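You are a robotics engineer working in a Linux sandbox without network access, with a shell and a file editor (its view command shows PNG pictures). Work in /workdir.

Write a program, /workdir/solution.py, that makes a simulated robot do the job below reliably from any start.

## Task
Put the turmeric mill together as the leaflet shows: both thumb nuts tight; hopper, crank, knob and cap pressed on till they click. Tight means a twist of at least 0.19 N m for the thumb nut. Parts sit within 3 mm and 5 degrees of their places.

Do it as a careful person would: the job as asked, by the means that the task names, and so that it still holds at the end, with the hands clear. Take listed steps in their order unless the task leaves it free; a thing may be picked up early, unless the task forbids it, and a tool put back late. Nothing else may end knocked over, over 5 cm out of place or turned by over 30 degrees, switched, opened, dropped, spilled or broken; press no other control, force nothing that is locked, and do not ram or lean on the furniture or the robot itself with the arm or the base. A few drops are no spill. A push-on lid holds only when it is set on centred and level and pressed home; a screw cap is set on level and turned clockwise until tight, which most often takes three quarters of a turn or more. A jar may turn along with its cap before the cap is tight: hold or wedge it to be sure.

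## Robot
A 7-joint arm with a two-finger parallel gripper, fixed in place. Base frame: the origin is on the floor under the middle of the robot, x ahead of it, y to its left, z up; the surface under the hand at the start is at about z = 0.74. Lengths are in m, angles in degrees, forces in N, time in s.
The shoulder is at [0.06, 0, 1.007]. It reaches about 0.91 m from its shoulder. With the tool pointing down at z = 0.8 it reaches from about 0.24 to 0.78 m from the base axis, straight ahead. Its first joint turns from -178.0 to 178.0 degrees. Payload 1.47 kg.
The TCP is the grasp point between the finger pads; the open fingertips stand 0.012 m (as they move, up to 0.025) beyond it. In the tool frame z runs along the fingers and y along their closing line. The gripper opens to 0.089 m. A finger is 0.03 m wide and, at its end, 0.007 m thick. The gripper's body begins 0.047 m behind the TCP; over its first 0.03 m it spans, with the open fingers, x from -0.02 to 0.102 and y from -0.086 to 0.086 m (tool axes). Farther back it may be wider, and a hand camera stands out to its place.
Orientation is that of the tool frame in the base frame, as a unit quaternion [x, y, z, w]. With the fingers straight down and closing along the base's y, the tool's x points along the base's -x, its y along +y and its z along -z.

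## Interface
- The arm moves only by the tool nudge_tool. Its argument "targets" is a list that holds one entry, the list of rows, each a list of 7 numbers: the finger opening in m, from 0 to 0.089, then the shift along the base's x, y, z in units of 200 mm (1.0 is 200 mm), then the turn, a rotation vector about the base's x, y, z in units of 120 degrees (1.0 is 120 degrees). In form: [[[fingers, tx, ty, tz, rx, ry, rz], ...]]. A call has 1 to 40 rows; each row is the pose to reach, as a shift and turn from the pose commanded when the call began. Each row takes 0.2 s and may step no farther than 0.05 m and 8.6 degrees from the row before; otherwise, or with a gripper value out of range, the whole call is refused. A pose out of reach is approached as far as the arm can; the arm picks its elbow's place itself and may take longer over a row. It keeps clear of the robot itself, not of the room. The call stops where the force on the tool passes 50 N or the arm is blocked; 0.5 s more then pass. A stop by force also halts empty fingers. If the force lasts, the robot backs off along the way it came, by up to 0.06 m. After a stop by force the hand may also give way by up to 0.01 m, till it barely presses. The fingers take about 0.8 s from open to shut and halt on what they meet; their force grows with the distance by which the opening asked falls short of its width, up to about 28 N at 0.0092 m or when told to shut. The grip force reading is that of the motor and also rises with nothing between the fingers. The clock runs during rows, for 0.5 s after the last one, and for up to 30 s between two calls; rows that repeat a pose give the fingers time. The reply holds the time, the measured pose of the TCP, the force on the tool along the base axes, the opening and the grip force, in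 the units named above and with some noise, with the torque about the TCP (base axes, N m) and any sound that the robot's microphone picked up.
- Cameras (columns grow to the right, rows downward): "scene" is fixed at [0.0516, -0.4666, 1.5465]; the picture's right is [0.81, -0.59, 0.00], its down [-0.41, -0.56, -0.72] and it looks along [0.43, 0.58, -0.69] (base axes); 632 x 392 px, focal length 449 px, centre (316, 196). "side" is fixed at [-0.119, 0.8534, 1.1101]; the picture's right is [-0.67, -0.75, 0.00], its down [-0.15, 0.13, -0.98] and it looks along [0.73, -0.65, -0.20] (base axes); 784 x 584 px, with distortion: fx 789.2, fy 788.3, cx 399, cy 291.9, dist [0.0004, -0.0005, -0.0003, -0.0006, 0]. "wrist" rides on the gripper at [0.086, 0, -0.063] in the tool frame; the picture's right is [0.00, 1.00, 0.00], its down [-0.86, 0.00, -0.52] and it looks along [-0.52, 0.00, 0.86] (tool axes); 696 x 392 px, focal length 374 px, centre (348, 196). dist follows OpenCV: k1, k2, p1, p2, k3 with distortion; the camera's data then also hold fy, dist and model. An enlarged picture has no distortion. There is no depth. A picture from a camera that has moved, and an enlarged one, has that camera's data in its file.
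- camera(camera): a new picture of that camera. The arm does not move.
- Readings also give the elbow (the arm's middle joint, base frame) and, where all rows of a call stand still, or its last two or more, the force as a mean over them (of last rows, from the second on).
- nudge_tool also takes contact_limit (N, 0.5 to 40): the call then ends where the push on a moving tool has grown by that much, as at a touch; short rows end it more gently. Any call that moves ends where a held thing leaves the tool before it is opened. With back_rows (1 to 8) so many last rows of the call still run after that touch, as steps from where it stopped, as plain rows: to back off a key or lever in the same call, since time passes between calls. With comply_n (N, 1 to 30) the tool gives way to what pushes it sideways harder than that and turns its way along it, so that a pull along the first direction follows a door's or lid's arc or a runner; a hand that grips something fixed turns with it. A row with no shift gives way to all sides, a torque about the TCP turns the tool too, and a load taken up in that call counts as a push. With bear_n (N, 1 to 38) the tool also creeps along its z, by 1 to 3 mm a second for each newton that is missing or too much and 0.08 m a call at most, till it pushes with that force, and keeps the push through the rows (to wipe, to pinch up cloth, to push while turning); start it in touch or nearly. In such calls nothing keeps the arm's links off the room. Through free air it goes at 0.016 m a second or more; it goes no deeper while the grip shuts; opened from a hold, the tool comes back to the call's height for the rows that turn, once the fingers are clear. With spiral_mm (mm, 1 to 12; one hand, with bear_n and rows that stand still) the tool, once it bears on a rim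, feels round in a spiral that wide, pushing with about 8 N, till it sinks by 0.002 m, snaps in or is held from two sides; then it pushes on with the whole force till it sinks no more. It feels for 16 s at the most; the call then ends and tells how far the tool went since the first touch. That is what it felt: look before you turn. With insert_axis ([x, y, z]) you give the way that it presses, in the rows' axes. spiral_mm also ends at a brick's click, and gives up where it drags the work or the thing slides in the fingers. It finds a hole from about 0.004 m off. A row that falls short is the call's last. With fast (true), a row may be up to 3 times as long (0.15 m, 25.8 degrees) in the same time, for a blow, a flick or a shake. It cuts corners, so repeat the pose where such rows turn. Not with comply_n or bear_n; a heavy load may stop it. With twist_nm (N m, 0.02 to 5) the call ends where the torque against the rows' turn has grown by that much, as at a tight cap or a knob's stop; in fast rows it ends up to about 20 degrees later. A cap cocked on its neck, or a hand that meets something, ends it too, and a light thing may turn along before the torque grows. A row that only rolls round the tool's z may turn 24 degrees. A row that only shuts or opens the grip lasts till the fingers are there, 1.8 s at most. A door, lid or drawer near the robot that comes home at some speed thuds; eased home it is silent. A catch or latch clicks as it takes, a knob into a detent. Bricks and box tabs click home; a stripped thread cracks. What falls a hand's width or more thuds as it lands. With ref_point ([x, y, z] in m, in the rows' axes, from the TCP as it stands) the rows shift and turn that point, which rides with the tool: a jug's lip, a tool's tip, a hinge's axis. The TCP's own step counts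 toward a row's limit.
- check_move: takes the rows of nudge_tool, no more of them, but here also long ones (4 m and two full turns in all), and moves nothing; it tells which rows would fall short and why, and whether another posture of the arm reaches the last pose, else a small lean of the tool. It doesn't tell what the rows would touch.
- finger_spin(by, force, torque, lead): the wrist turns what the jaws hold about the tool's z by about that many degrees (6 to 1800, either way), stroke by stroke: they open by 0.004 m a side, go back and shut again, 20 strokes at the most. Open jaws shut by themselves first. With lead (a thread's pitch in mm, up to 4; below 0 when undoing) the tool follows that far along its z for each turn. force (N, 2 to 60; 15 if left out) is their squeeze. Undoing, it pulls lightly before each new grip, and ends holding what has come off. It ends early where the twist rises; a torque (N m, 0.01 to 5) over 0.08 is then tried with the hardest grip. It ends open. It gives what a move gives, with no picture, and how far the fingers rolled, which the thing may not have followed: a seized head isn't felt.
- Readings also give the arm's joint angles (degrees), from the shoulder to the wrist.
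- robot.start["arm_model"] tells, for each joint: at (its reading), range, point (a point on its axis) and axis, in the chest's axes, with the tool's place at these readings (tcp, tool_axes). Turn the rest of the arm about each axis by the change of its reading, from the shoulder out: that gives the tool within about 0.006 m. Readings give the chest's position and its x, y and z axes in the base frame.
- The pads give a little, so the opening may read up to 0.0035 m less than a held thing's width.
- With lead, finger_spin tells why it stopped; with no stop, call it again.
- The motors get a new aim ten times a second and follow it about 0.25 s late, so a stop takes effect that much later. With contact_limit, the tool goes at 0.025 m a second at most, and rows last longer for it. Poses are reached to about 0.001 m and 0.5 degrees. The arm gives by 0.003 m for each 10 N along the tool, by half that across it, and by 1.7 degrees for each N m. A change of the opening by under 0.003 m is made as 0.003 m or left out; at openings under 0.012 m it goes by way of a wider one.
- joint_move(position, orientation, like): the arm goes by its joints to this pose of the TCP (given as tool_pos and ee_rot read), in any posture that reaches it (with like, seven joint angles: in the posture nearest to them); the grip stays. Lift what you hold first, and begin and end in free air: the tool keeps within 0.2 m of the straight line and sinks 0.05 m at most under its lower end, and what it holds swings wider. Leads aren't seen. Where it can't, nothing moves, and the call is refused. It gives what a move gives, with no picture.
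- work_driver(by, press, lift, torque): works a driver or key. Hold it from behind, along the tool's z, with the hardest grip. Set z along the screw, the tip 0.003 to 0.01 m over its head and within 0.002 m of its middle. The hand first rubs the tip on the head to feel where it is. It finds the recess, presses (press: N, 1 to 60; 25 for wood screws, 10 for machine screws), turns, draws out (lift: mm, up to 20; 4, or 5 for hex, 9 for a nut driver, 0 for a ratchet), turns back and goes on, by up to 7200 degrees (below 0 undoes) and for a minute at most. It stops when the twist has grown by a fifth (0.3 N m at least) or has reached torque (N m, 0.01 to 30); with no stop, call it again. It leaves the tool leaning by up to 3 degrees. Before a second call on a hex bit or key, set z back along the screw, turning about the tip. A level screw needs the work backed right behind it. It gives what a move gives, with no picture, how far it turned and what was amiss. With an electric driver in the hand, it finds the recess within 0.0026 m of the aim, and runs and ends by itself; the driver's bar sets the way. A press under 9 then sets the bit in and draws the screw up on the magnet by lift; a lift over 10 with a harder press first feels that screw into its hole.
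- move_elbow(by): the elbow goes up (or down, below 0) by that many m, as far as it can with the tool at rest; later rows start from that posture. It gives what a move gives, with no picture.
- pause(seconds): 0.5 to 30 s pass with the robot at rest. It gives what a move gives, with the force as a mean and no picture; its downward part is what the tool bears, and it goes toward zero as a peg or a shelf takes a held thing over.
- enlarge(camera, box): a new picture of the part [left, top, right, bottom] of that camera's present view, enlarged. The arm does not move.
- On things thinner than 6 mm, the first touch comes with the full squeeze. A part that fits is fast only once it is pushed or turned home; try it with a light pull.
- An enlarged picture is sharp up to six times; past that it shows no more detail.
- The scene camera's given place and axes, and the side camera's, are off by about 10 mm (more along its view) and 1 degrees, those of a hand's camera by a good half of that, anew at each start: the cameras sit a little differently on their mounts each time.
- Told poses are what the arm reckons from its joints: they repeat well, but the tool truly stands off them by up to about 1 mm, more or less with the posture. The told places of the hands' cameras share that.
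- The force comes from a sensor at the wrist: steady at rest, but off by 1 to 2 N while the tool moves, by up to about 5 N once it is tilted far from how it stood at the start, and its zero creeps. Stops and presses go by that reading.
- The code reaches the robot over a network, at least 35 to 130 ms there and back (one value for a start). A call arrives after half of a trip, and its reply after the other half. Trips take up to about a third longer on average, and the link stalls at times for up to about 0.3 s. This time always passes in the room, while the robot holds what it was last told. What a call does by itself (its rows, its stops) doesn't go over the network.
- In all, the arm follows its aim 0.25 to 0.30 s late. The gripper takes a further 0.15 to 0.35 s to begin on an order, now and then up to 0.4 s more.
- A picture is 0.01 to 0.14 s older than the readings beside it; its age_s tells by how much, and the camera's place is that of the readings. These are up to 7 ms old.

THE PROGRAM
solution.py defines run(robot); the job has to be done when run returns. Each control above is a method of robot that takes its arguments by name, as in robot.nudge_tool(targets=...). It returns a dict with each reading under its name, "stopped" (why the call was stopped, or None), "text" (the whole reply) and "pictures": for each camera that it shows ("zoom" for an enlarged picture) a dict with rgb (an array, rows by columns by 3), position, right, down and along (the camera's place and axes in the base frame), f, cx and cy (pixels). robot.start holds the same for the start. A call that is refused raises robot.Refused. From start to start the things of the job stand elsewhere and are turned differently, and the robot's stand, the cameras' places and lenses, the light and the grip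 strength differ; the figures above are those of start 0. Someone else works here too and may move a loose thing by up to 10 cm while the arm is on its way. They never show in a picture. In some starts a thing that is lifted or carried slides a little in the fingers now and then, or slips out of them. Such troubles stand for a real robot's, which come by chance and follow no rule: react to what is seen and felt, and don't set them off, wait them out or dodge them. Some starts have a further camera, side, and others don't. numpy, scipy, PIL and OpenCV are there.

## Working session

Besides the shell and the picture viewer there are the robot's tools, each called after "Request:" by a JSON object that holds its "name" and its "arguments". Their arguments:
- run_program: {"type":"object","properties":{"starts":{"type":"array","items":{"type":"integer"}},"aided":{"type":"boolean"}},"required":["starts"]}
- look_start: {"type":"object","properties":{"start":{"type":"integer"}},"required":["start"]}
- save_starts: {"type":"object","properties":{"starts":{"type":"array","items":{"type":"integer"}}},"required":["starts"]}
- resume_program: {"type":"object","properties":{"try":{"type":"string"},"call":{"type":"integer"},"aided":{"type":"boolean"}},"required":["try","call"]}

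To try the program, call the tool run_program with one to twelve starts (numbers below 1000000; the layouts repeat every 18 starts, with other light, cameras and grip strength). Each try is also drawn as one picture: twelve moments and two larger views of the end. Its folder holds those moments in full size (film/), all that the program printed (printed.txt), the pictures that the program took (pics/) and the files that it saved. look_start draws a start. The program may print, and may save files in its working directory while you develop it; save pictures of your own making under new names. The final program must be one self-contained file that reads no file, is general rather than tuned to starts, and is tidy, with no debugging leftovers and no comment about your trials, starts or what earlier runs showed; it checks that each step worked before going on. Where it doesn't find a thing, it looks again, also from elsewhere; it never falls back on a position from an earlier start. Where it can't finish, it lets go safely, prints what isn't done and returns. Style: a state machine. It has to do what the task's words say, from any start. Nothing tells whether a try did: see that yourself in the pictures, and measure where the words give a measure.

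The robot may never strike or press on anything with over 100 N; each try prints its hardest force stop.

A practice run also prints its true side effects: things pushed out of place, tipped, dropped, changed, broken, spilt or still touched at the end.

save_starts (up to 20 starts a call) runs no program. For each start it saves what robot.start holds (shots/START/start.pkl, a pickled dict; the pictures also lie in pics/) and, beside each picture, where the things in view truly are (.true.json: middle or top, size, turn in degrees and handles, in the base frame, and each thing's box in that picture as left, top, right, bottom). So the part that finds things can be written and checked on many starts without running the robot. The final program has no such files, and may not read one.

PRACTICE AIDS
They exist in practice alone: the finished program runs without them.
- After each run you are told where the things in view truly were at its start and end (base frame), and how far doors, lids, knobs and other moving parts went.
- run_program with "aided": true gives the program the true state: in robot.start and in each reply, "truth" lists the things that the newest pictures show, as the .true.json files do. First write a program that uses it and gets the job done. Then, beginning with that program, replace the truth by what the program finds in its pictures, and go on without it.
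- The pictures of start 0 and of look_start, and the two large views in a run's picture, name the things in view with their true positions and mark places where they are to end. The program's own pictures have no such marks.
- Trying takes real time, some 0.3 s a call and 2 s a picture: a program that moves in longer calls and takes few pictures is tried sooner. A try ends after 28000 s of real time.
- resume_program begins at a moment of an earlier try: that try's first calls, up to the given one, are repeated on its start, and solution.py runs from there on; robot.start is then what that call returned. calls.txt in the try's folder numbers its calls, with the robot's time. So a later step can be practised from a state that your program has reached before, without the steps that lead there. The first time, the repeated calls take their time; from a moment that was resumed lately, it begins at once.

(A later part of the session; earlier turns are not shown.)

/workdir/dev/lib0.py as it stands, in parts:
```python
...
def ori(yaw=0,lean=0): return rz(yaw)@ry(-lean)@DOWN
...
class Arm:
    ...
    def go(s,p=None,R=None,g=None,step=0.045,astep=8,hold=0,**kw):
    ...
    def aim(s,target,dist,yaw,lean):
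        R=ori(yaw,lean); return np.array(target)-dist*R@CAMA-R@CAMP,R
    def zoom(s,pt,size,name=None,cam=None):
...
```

View /workdir/runs/004_start0/leaf.png

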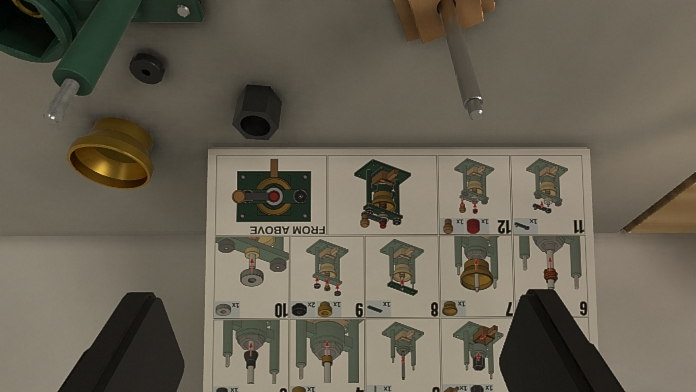

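```bash
cd /workdir && cat > solution.py <<'E'
import sys,pickle; sys.path.insert(0,'/workdir/dev')
from lib0 import *
def run(robot):
    a=Arm(robot)
    T=robot.start['truth']
    r=a.go([0.6,0.3,1.0],ori(0,25),hold=2)
    for k,(u,v) in enumerate([(275,195),(382,195),(473,195),(548,195),(252,275),(328,275),(402,275),(475,275)]):
        r=robot.enlarge(camera='wrist',box=[u-75,v-42,u+75,v+42])
        Image.fromarray(r['pictures']['zoom']['rgb'][::-1,::-1]).save(f'leaf_{k}.png')
    r=a.go([0.6,0.3,1.1],ori(0,25),hold=2)
    r=robot.camera(camera='wrist');Image.fromarray(r['pictures']['wrist']['rgb']).save('leafb.png')
    out={}
    for t in T:
        n=t['name'].split()[-1]+('2' if t['centre'][1]<0 and 'nut' in t['name'] else '')
        if 'cone' in t['name']: n='cone'
        c=np.array(t['centre']); 
        sz=max(t['size'])*1.3
        if n=='spindle': c[2]=0.865; sz=0.035
        for nm,lean,d in (('top',-25,0.27),('obl',15,0.25)):
            if n=='spindle': d=0.2
            yaw=math.degrees(math.atan2(c[1],c[0]-0.06))
            if nm=='top' and c[0]>0.65: lean=-10
            p,R=a.aim(c,d,yaw,lean)
            p2=p.copy()
            if p2[2]<0.93: 
                p,R=a.aim(c,d+(0.93-p[2])/math.cos(math.radians(31+lean)),yaw,lean)
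            r=a.go(p,R,hold=2)
            out[n+nm]=a.zoom(c,sz,f'{n}_{nm}')
    c=np.array([0.625,0.105,0.82])
    for k,(yaw,lean,d) in enumerate([(0,-25,0.3),(0,10,0.3),(50,0,0.3),(-50,0,0.3),(0,35,0.33),(90,-20,0.3)]):
        p,R=a.aim(c,d,yaw,lean); a.go(p,R,hold=2)
        out['mill%d'%k]=a.zoom(c,0.18,'mill%d'%k)
        out['millz%d'%k]=a.zoom(c,0.06,'millz%d'%k)
    pickle.dump(out,open('out.pkl','wb'))
E
cat > dev/mont.py <<'E'
import sys
from PIL import Image, ImageDraw
# usage: mont.py out cols scale crop(0/1) files...
out,cols,sc,crop=sys.argv[1],int(sys.argv[2]),float(sys.argv[3]),int(sys.argv[4]); fs=sys.argv[5:]
ims=[]
for f in fs:
    im=Image.open(f).convert('RGB')
    if crop: w,h=im.size; im=im.crop(((w-h)//2,0,(w+h)//2,h))
    im=im.resize((int(im.width*sc),int(im.height*sc)),Image.LANCZOS); ImageDraw.Draw(im).text((3,3),f.split('/')[-1][:-4],fill=(255,255,0)); ims.append(im)
W=max(i.width for i in ims);H=max(i.height for i in ims)
M=Image.new('RGB',(W*cols,H*((len(ims)+cols-1)//cols)))
for k,im in enumerate(ims): M.paste(im,((k%cols)*W,(k//cols)*H))
M.save(out)
E
```

```text
(no output)
```

Request:
{"name": "run_program", "arguments": {"starts": [0], "aided": true}}

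```text
start 0: the program ran to its end; ended at 105 s after 89 calls; force stops 0; side effects: none; picture: runs/005_start0/film.png
truly, at the start (base frame, m): catch scoop middle [0.491, 0.313, 0.757], turned 116.0 degrees; six-sided ring burr middle [0.75, 0.221, 0.757], turned 54.0 degrees; mill spindle middle [0.64, 0.37, 0.808], turned -66.0 degrees; brass spacer middle [0.593, 0.512, 0.746], turned -42.0 degrees; cone burr middle [0.622, 0.242, 0.753], turned 93.0 degrees; feed auger middle [0.483, 0.004, 0.75], turned 173.0 degrees; bearing bridge middle [0.388, -0.062, 0.745], turned 84.0 degrees; flanged bush middle [0.431, -0.23, 0.749], turned 44.0 degrees; fineness ring middle [0.58, -0.215, 0.745], turned 170.0 degrees; brass hopper middle [0.799, 0.068, 0.762], turned 54.0 degrees; thumb nut middle [0.707, 0.135, 0.747], turned -96.0 degrees; thumb nut middle [0.569, -0.069, 0.747], turned 69.0 degrees; mill crank middle [0.496, 0.154, 0.752], turned -82.0 degrees; crank knob middle [0.553, 0.019, 0.753], turned -95.0 degrees; red spindle cap middle [0.714, -0.131, 0.747], turned 6.0 degrees
truly, at the end (base frame, m): catch scoop middle [0.491, 0.313, 0.757], turned 116.0 degrees; six-sided ring burr middle [0.75, 0.221, 0.757], turned 54.0 degrees; mill spindle middle [0.64, 0.37, 0.808], turned -66.0 degrees; brass spacer middle [0.593, 0.512, 0.746], turned -42.0 degrees; cone burr middle [0.622, 0.242, 0.753], turned 93.0 degrees; feed auger middle [0.483, 0.004, 0.75], turned 173.0 degrees; bearing bridge middle [0.388, -0.062, 0.745], turned 84.0 degrees; flanged bush middle [0.431, -0.23, 0.749], turned 44.0 degrees; fineness ring middle [0.58, -0.215, 0.745], turned 170.0 degrees; brass hopper middle [0.799, 0.068, 0.762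], turned 54.0 degrees; thumb nut middle [0.707, 0.135, 0.747], turned -96.0 degrees; thumb nut middle [0.569, -0.069, 0.747], turned 69.0 degrees; mill crank middle [0.496, 0.154, 0.752], turned -82.0 degrees; crank knob middle [0.553, 0.019, 0.753], turned -95.0 degrees; red spindle cap middle [0.714, -0.131, 0.747], turned 6.0 degrees; spindle holder middle [0.64, 0.37, 0.755], turned -66.0 degrees
```

```bash
cd /workdir && R=$(ls -d runs/*|tail -1) && python3 dev/mont.py pics/m1.png 2 1 0 $R/leaf_?.png && python3 dev/mont.py pics/m2.png 4 0.9 1 $R/{burr,cone,auger,spacer,bush,ring,nut2,cap}_{top,obl}.png && python3 dev/mont.py pics/m3.png 3 0.75 0 $R/{spindle,crank,knob,hopper,scoop,bridge}_{top,obl}.png && python3 dev/mont.py pics/m4.png 3 0.75 0 $R/mill?.png $R/millz?.png
```

```text
(no output)
```

View /workdir/pics/m1.png

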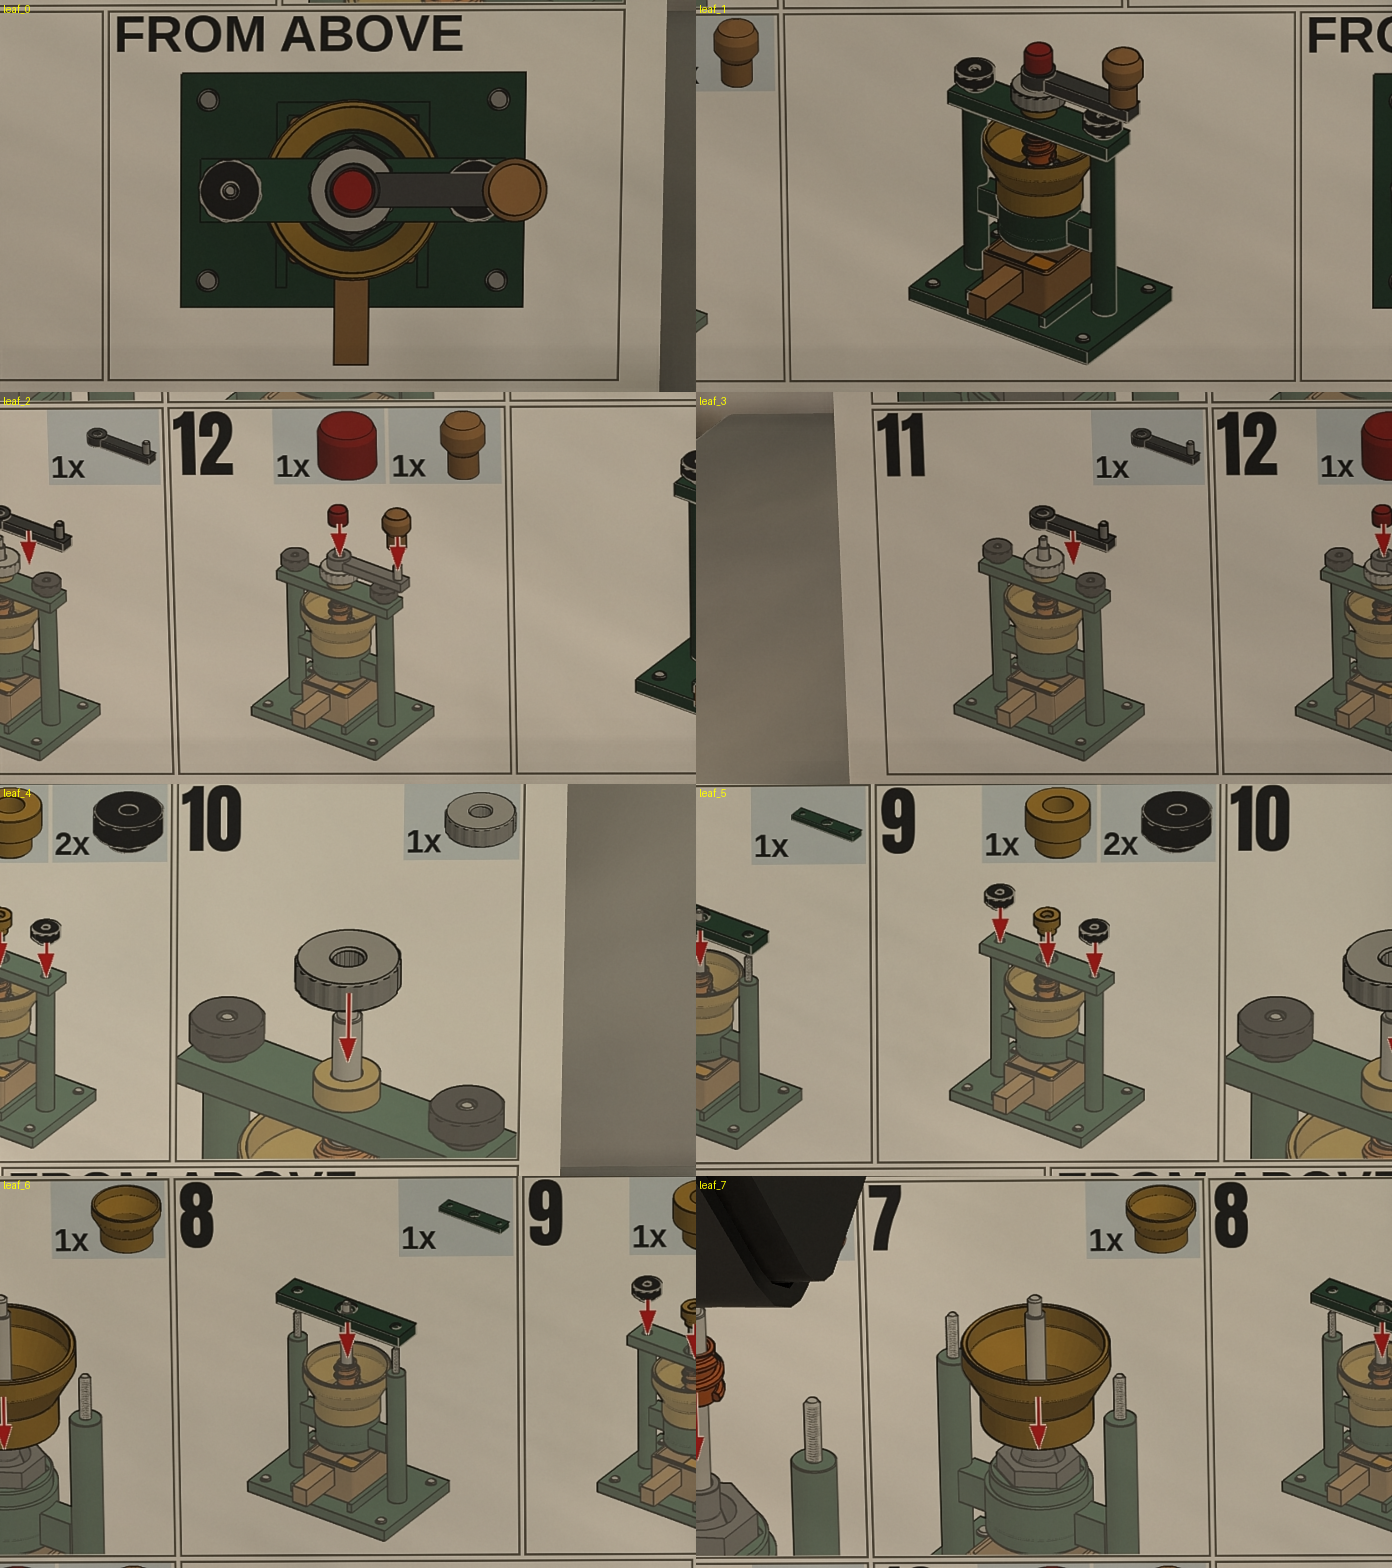

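View /workdir/pics/m2.png

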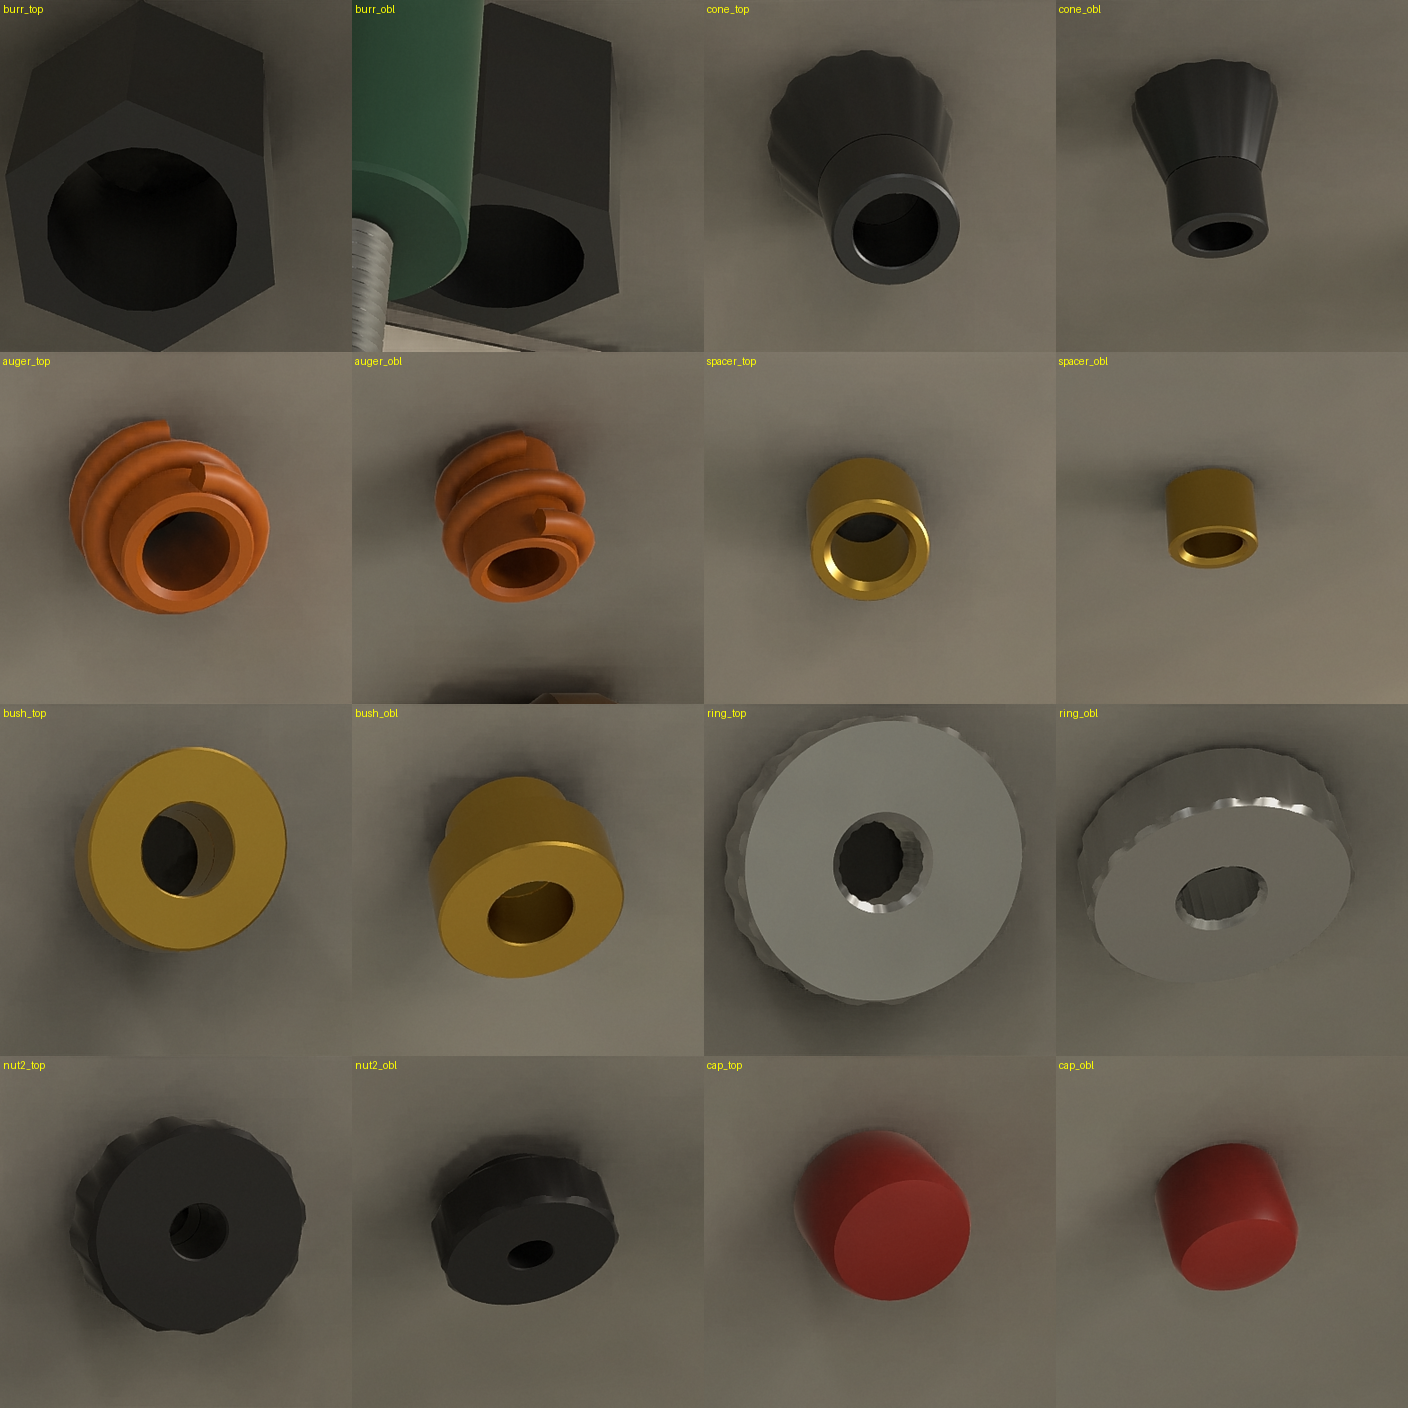

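View /workdir/pics/m3.png

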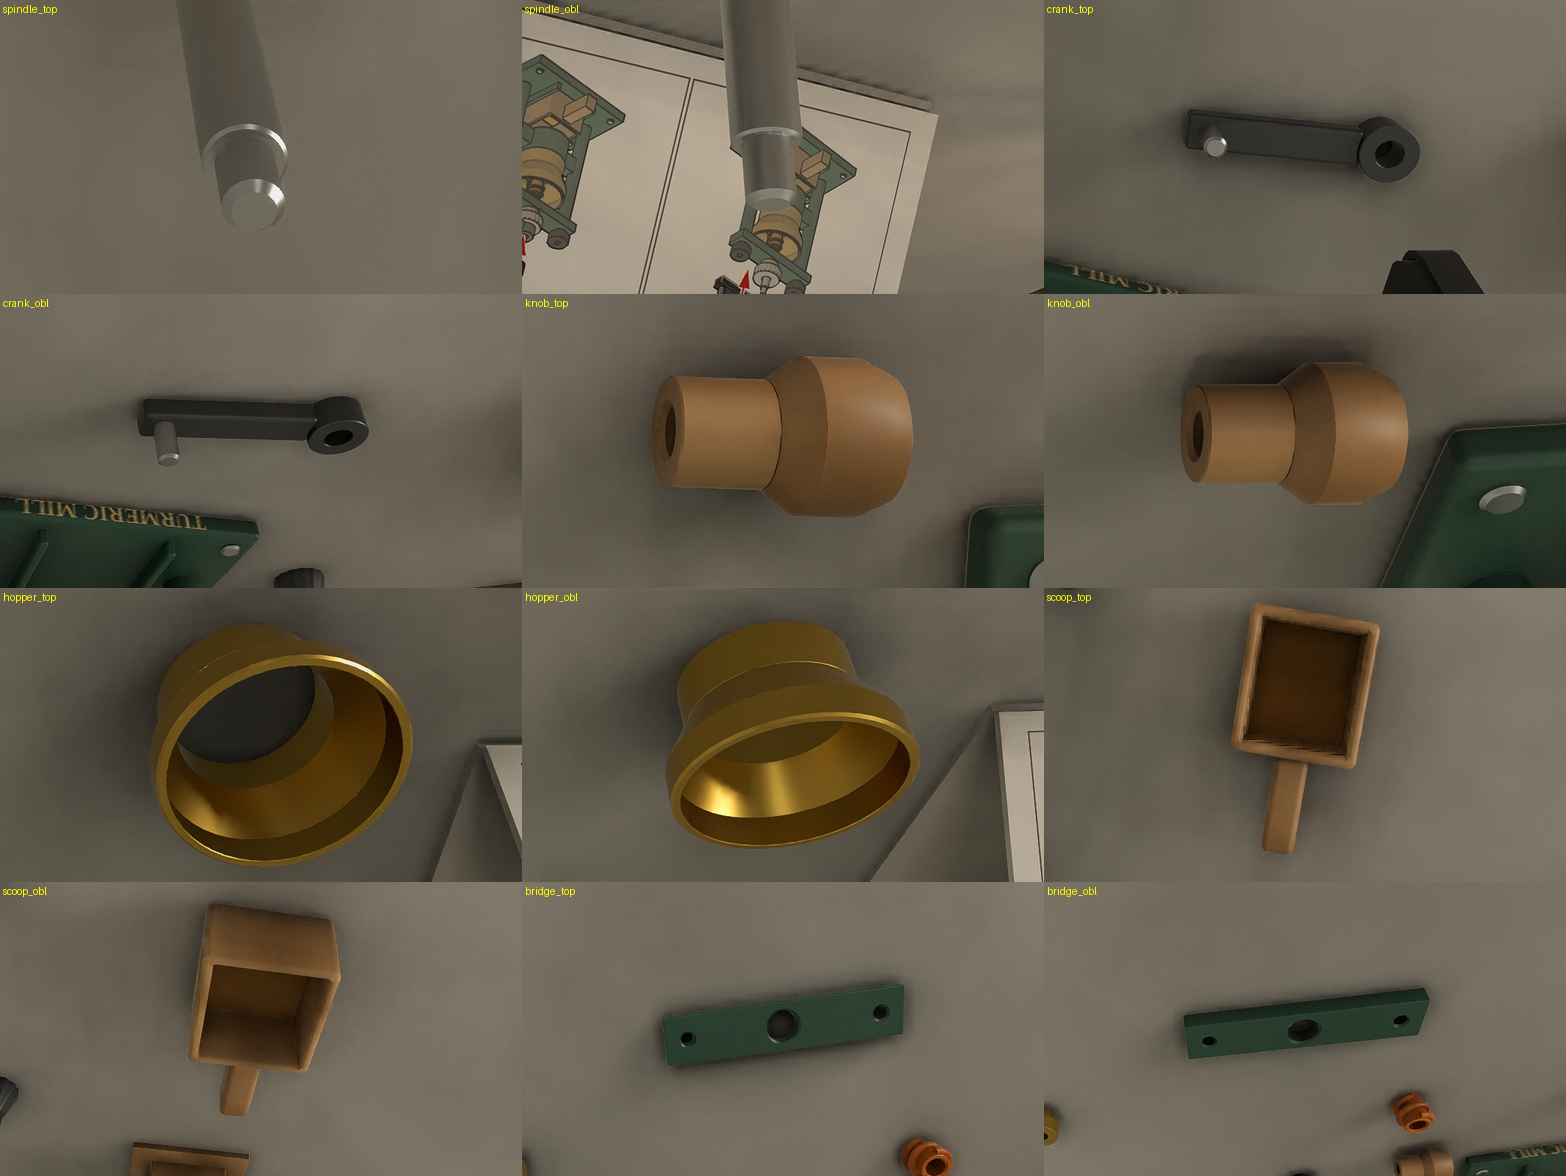

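View /workdir/pics/m4.png

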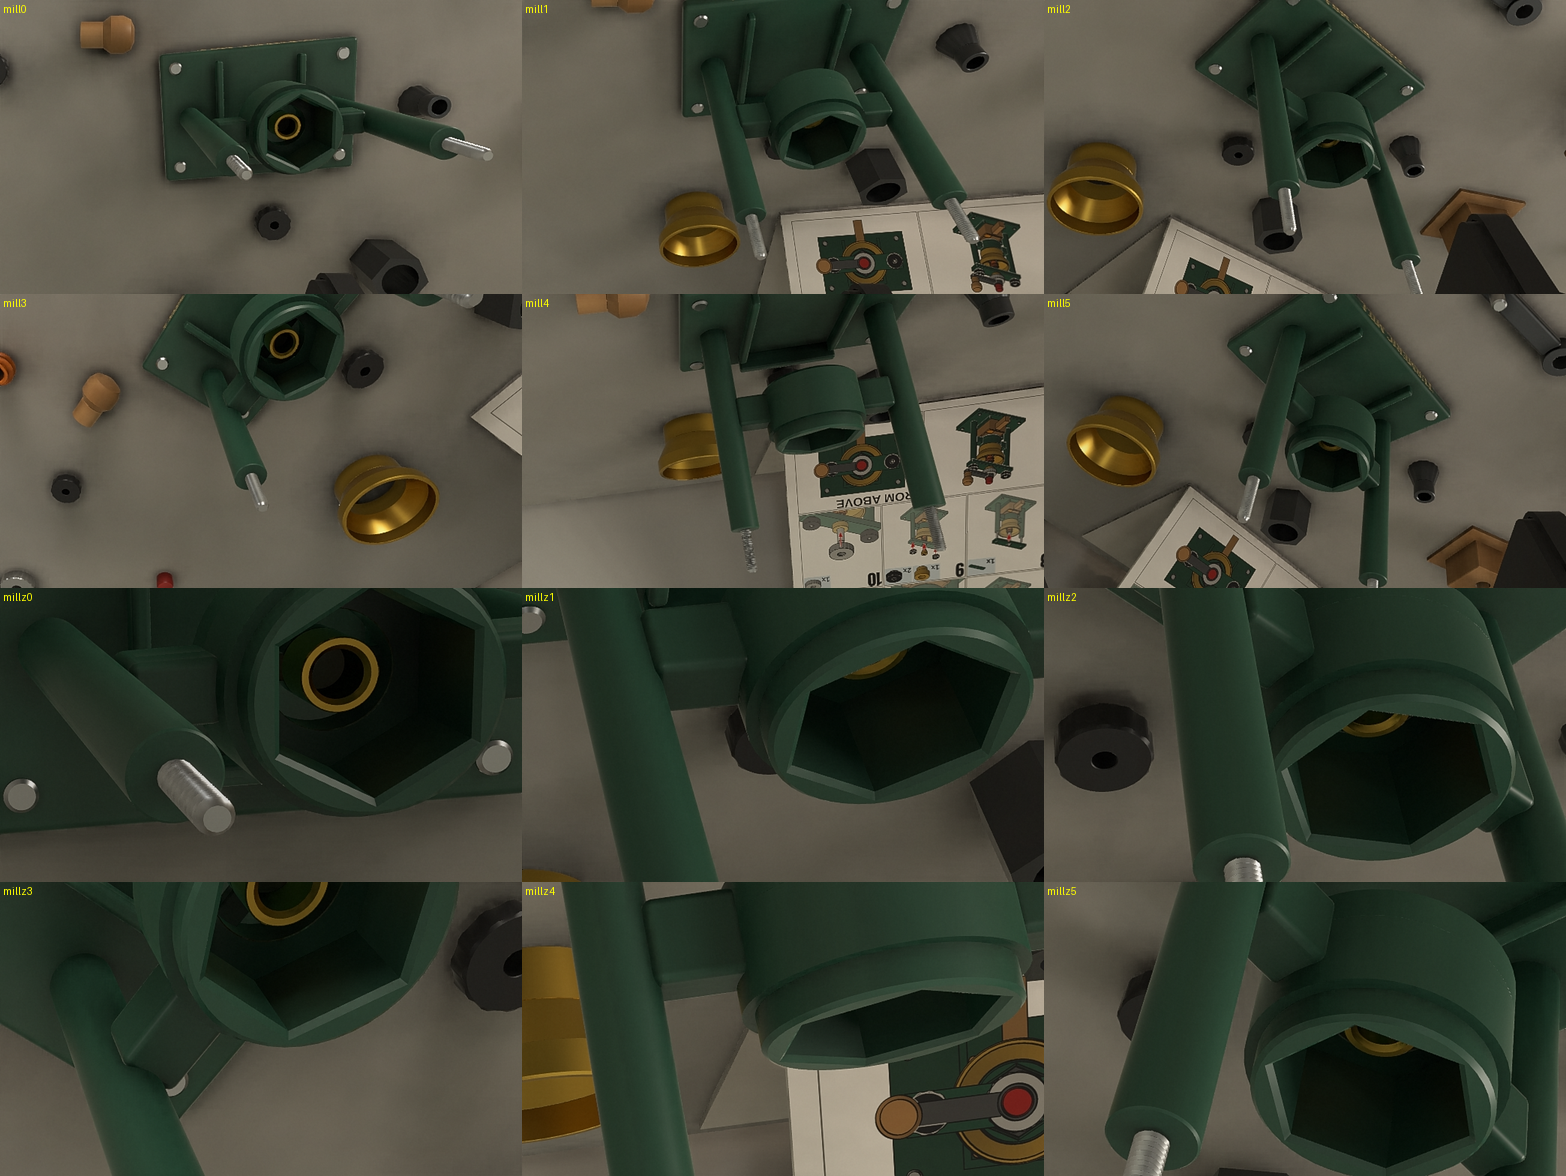

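```bash
cd /workdir
cat > solution.py <<'E'
import sys,pickle; sys.path.insert(0,'/workdir/dev')
from lib0 import *
def run(robot):
    a=Arm(robot)
    out=[]
    def rec(p): 
        p=dict(p); p['tp']=a.mp.copy(); p['tR']=a.mR.copy(); p['q']=a.last['joint angles']; p['g']=a.last['grip_width']; out.append(p)
    c=np.array([0.615,0.125,0.81])
    for k,(yaw,lean,d) in enumerate([(0,-25,0.3),(0,0,0.3),(0,20,0.3),(-35,0,0.3),(45,0,0.3),(90,0,0.3),(135,-10,0.3),(180,-20,0.3),(225,-10,0.3),(270,0,0.3),(270,-25,0.3)]):
        p,R=a.aim(c,d,yaw,lean); r=a.go(p,R,hold=3)
        print(np.round(a.mp-p,4),a.last['joint angles'],a.last["joints allow a turn about the tool's z of"])
        rec(a.zoom(c,0.19,'mill%d'%k))
    pickle.dump(out,open('out.pkl','wb'))
    # gripper views from the side camera
    S=robot.start['pictures']['side']; pos=S['position']+0.55*S['along']; pos[2]=0.93
    yaw0=math.degrees(math.atan2(S['along'][1],S['along'][0]))
    a.go([a.p[0],a.p[1],1.05],ori(180,0)); a.go([pos[0],pos[1],1.05],ori(yaw0+180,0))
    out=[]
    for yaw in (yaw0+180,yaw0+90):
        for g in (0.089,0.06,0.03,0.0):
            a.go(pos+[0,0,0.07],ori(yaw,0),g=g,hold=5)
            d=a.mp+[0,0,0.07]-S['position']; z=d@S['along']; u=S['cx']+S['f']*(d@S['right'])/z; v=S['cy']+S['f']*(d@S['down'])/z
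            p=robot.enlarge(camera='side',box=[int(u-215),int(v-160),int(u+215),int(v+160)])['pictures']['zoom']; rec(p)
            Image.fromarray(p['rgb']).save('grip%d.png'%len(out))
            if yaw>yaw0+100: rec(robot.camera(camera='wrist')['pictures']['wrist'])
            print(g,a.last['grip_width'],a.last['finger_force'])
    pickle.dump(out,open('grip.pkl','wb'))
E
```

```text
(no output)
```

Request:
{"name": "run_program", "arguments": {"starts": [0]}}

```text
start 0: the program ran to its end; ended at 53 s after 44 calls; force stops 0; side effects: none; picture: runs/006_start0/film.png
truly, at the start (base frame, m): catch scoop middle [0.491, 0.313, 0.757], turned 116.0 degrees; six-sided ring burr middle [0.75, 0.221, 0.757], turned 54.0 degrees; mill spindle middle [0.64, 0.37, 0.808], turned -66.0 degrees; brass spacer middle [0.593, 0.512, 0.746], turned -42.0 degrees; cone burr middle [0.622, 0.242, 0.753], turned 93.0 degrees; feed auger middle [0.483, 0.004, 0.75], turned 173.0 degrees; bearing bridge middle [0.388, -0.062, 0.745], turned 84.0 degrees; flanged bush middle [0.431, -0.23, 0.749], turned 44.0 degrees; fineness ring middle [0.58, -0.215, 0.745], turned 170.0 degrees; brass hopper middle [0.799, 0.068, 0.762], turned 54.0 degrees; thumb nut middle [0.707, 0.135, 0.747], turned -96.0 degrees; thumb nut middle [0.569, -0.069, 0.747], turned 69.0 degrees; mill crank middle [0.496, 0.154, 0.752], turned -82.0 degrees; crank knob middle [0.553, 0.019, 0.753], turned -95.0 degrees; red spindle cap middle [0.714, -0.131, 0.747], turned 6.0 degrees
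truly, at the end (base frame, m): catch scoop middle [0.491, 0.313, 0.757], turned 116.0 degrees; six-sided ring burr middle [0.75, 0.221, 0.757], turned 54.0 degrees; mill spindle middle [0.64, 0.37, 0.808], turned -66.0 degrees; brass spacer middle [0.593, 0.512, 0.746], turned -42.0 degrees; cone burr middle [0.622, 0.242, 0.753], turned 93.0 degrees; feed auger middle [0.483, 0.004, 0.75], turned 173.0 degrees; bearing bridge middle [0.388, -0.062, 0.745], turned 84.0 degrees; flanged bush middle [0.431, -0.23, 0.749], turned 44.0 degrees; fineness ring middle [0.58, -0.215, 0.745], turned 170.0 degrees; brass hopper middle [0.799, 0.068, 0.762], turned 54.0 degrees; thumb nut middle [0.707, 0.135, 0.747], turned -96.0 degrees; thumb nut middle [0.569, -0.069, 0.747], turned 69.0 degrees; mill crank middle [0.496, 0.154, 0.752], turned -82.0 degrees; crank knob middle [0.553, 0.019, 0.753], turned -95.0 degrees; red spindle cap middle [0.714, -0.131, 0.747], turned 6.0 degrees
[-0.0267  0.0117  0.0113] [14.4, 53.5, -11.4, 25.6, 13.8, 123.8, -168.9] [350.0, -10.0]
[-0.0268  0.012   0.0107] [23.4, -1.2, -6.4, 110.9, -1.0, 68.4, -162.5] [330.0, -10.0]
[-0.0268  0.0107  0.0104] [22.6, -23.7, -0.8, 145.2, -13.5, 38.8, -149.0] [230.0, -60.0]
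[-0.027   0.0107  0.0106] [20.5, 4.1, 0.7, 104.5, -1.9, 70.5, -123.5] [300.0, -50.0]
[-0.0267  0.0108  0.0108] [-59.6, 64.5, 110.4, 103.6, -59.8, 99.7, -173.0] [360.0, 0.0]
[-0.0662  0.0276  0.0108] [-40.9, 93.4, 132.1, 99.5, -86.2, 129.9, -175.6] [350.0, 0.0]
[-0.0907 -0.0173  0.0019] [-40.9, 93.2, 132.0, 99.5, -86.2, 129.9, -175.5] [350.0, 0.0]
[-0.0651 -0.0417 -0.001 ] [-40.9, 93.2, 132.0, 99.5, -86.2, 129.9, -175.5] [350.0, 0.0]
[-0.0907 -0.0661  0.0019] [-40.9, 93.2, 132.0, 99.5, -86.2, 129.9, -175.5] [350.0, 0.0]
[-0.0663 -0.1109  0.011 ] [-40.9, 93.2, 132.0, 99.5, -86.2, 129.9, -175.5] [350.0, 0.0]
[-0.0665 -0.0248 -0.0003] [-37.4, 97.8, 137.2, 99.7, -90.7, 135.0, -175.0] [350.0, 0.0]
0.089 0.0888 0.1
0.06 0.06 0.0
0.03 0.0301 0.0
0.0 0.0 22.0
0.089 0.0888 0.0
0.06 0.06 0.0
0.03 0.0301 0.1
0.0 0.0 22.2
```

```bash
cd /workdir && R=$(ls -d runs/*|tail -1) && ls $R && python3 - <<E
import pickle,numpy as np,cv2
G=pickle.load(open('$R/grip.pkl','rb'))
ims=[]
for p in G:
    if p['rgb'].shape[0]!=585: continue
    im=p['rgb'].copy()
    def pr(X):
        d=(p['tp']+p['tR']@X)-p['position']; z=d@p['along']; return (int(p['cx']+p['f']*(d@p['right'])/z),int(p['cy']+p['f']*(d@p['down'])/z))
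    ax=1 if len(ims)<4 else 0
    for k in range(-18,4,2):
        X=np.zeros(3);X[2]=k/100;X[ax]=-.1;Y=X.copy();Y[ax]=.1
        cv2.line(im,pr(X),pr(Y),(255,0,0) if k==0 else (0,120,255),1)
    for k in range(-10,11,2):
        X=np.zeros(3);X[ax]=k/100;X[2]=-.18;Y=X.copy();Y[2]=.02
        cv2.line(im,pr(X),pr(Y),(255,0,0) if k==0 else (0,120,255),1)
    ims.append(im[:,130:654])
cv2.imwrite('pics/m1.png',np.vstack([np.hstack([ims[0],ims[2],ims[3]]),np.hstack([ims[1],ims[4],ims[6]])])[:,:,::-1])
E
```

```text
calls.txt
film
film.png
grip.pkl
grip1.png
grip10.png
grip11.png
grip12.png
grip3.png
grip5.png
grip7.png
grip9.png
mill0.png
mill1.png
mill10.png
mill2.png
mill3.png
mill4.png
mill5.png
mill6.png
mill7.png
mill8.png
mill9.png
out.pkl
pics
printed.txt
solution.py
```

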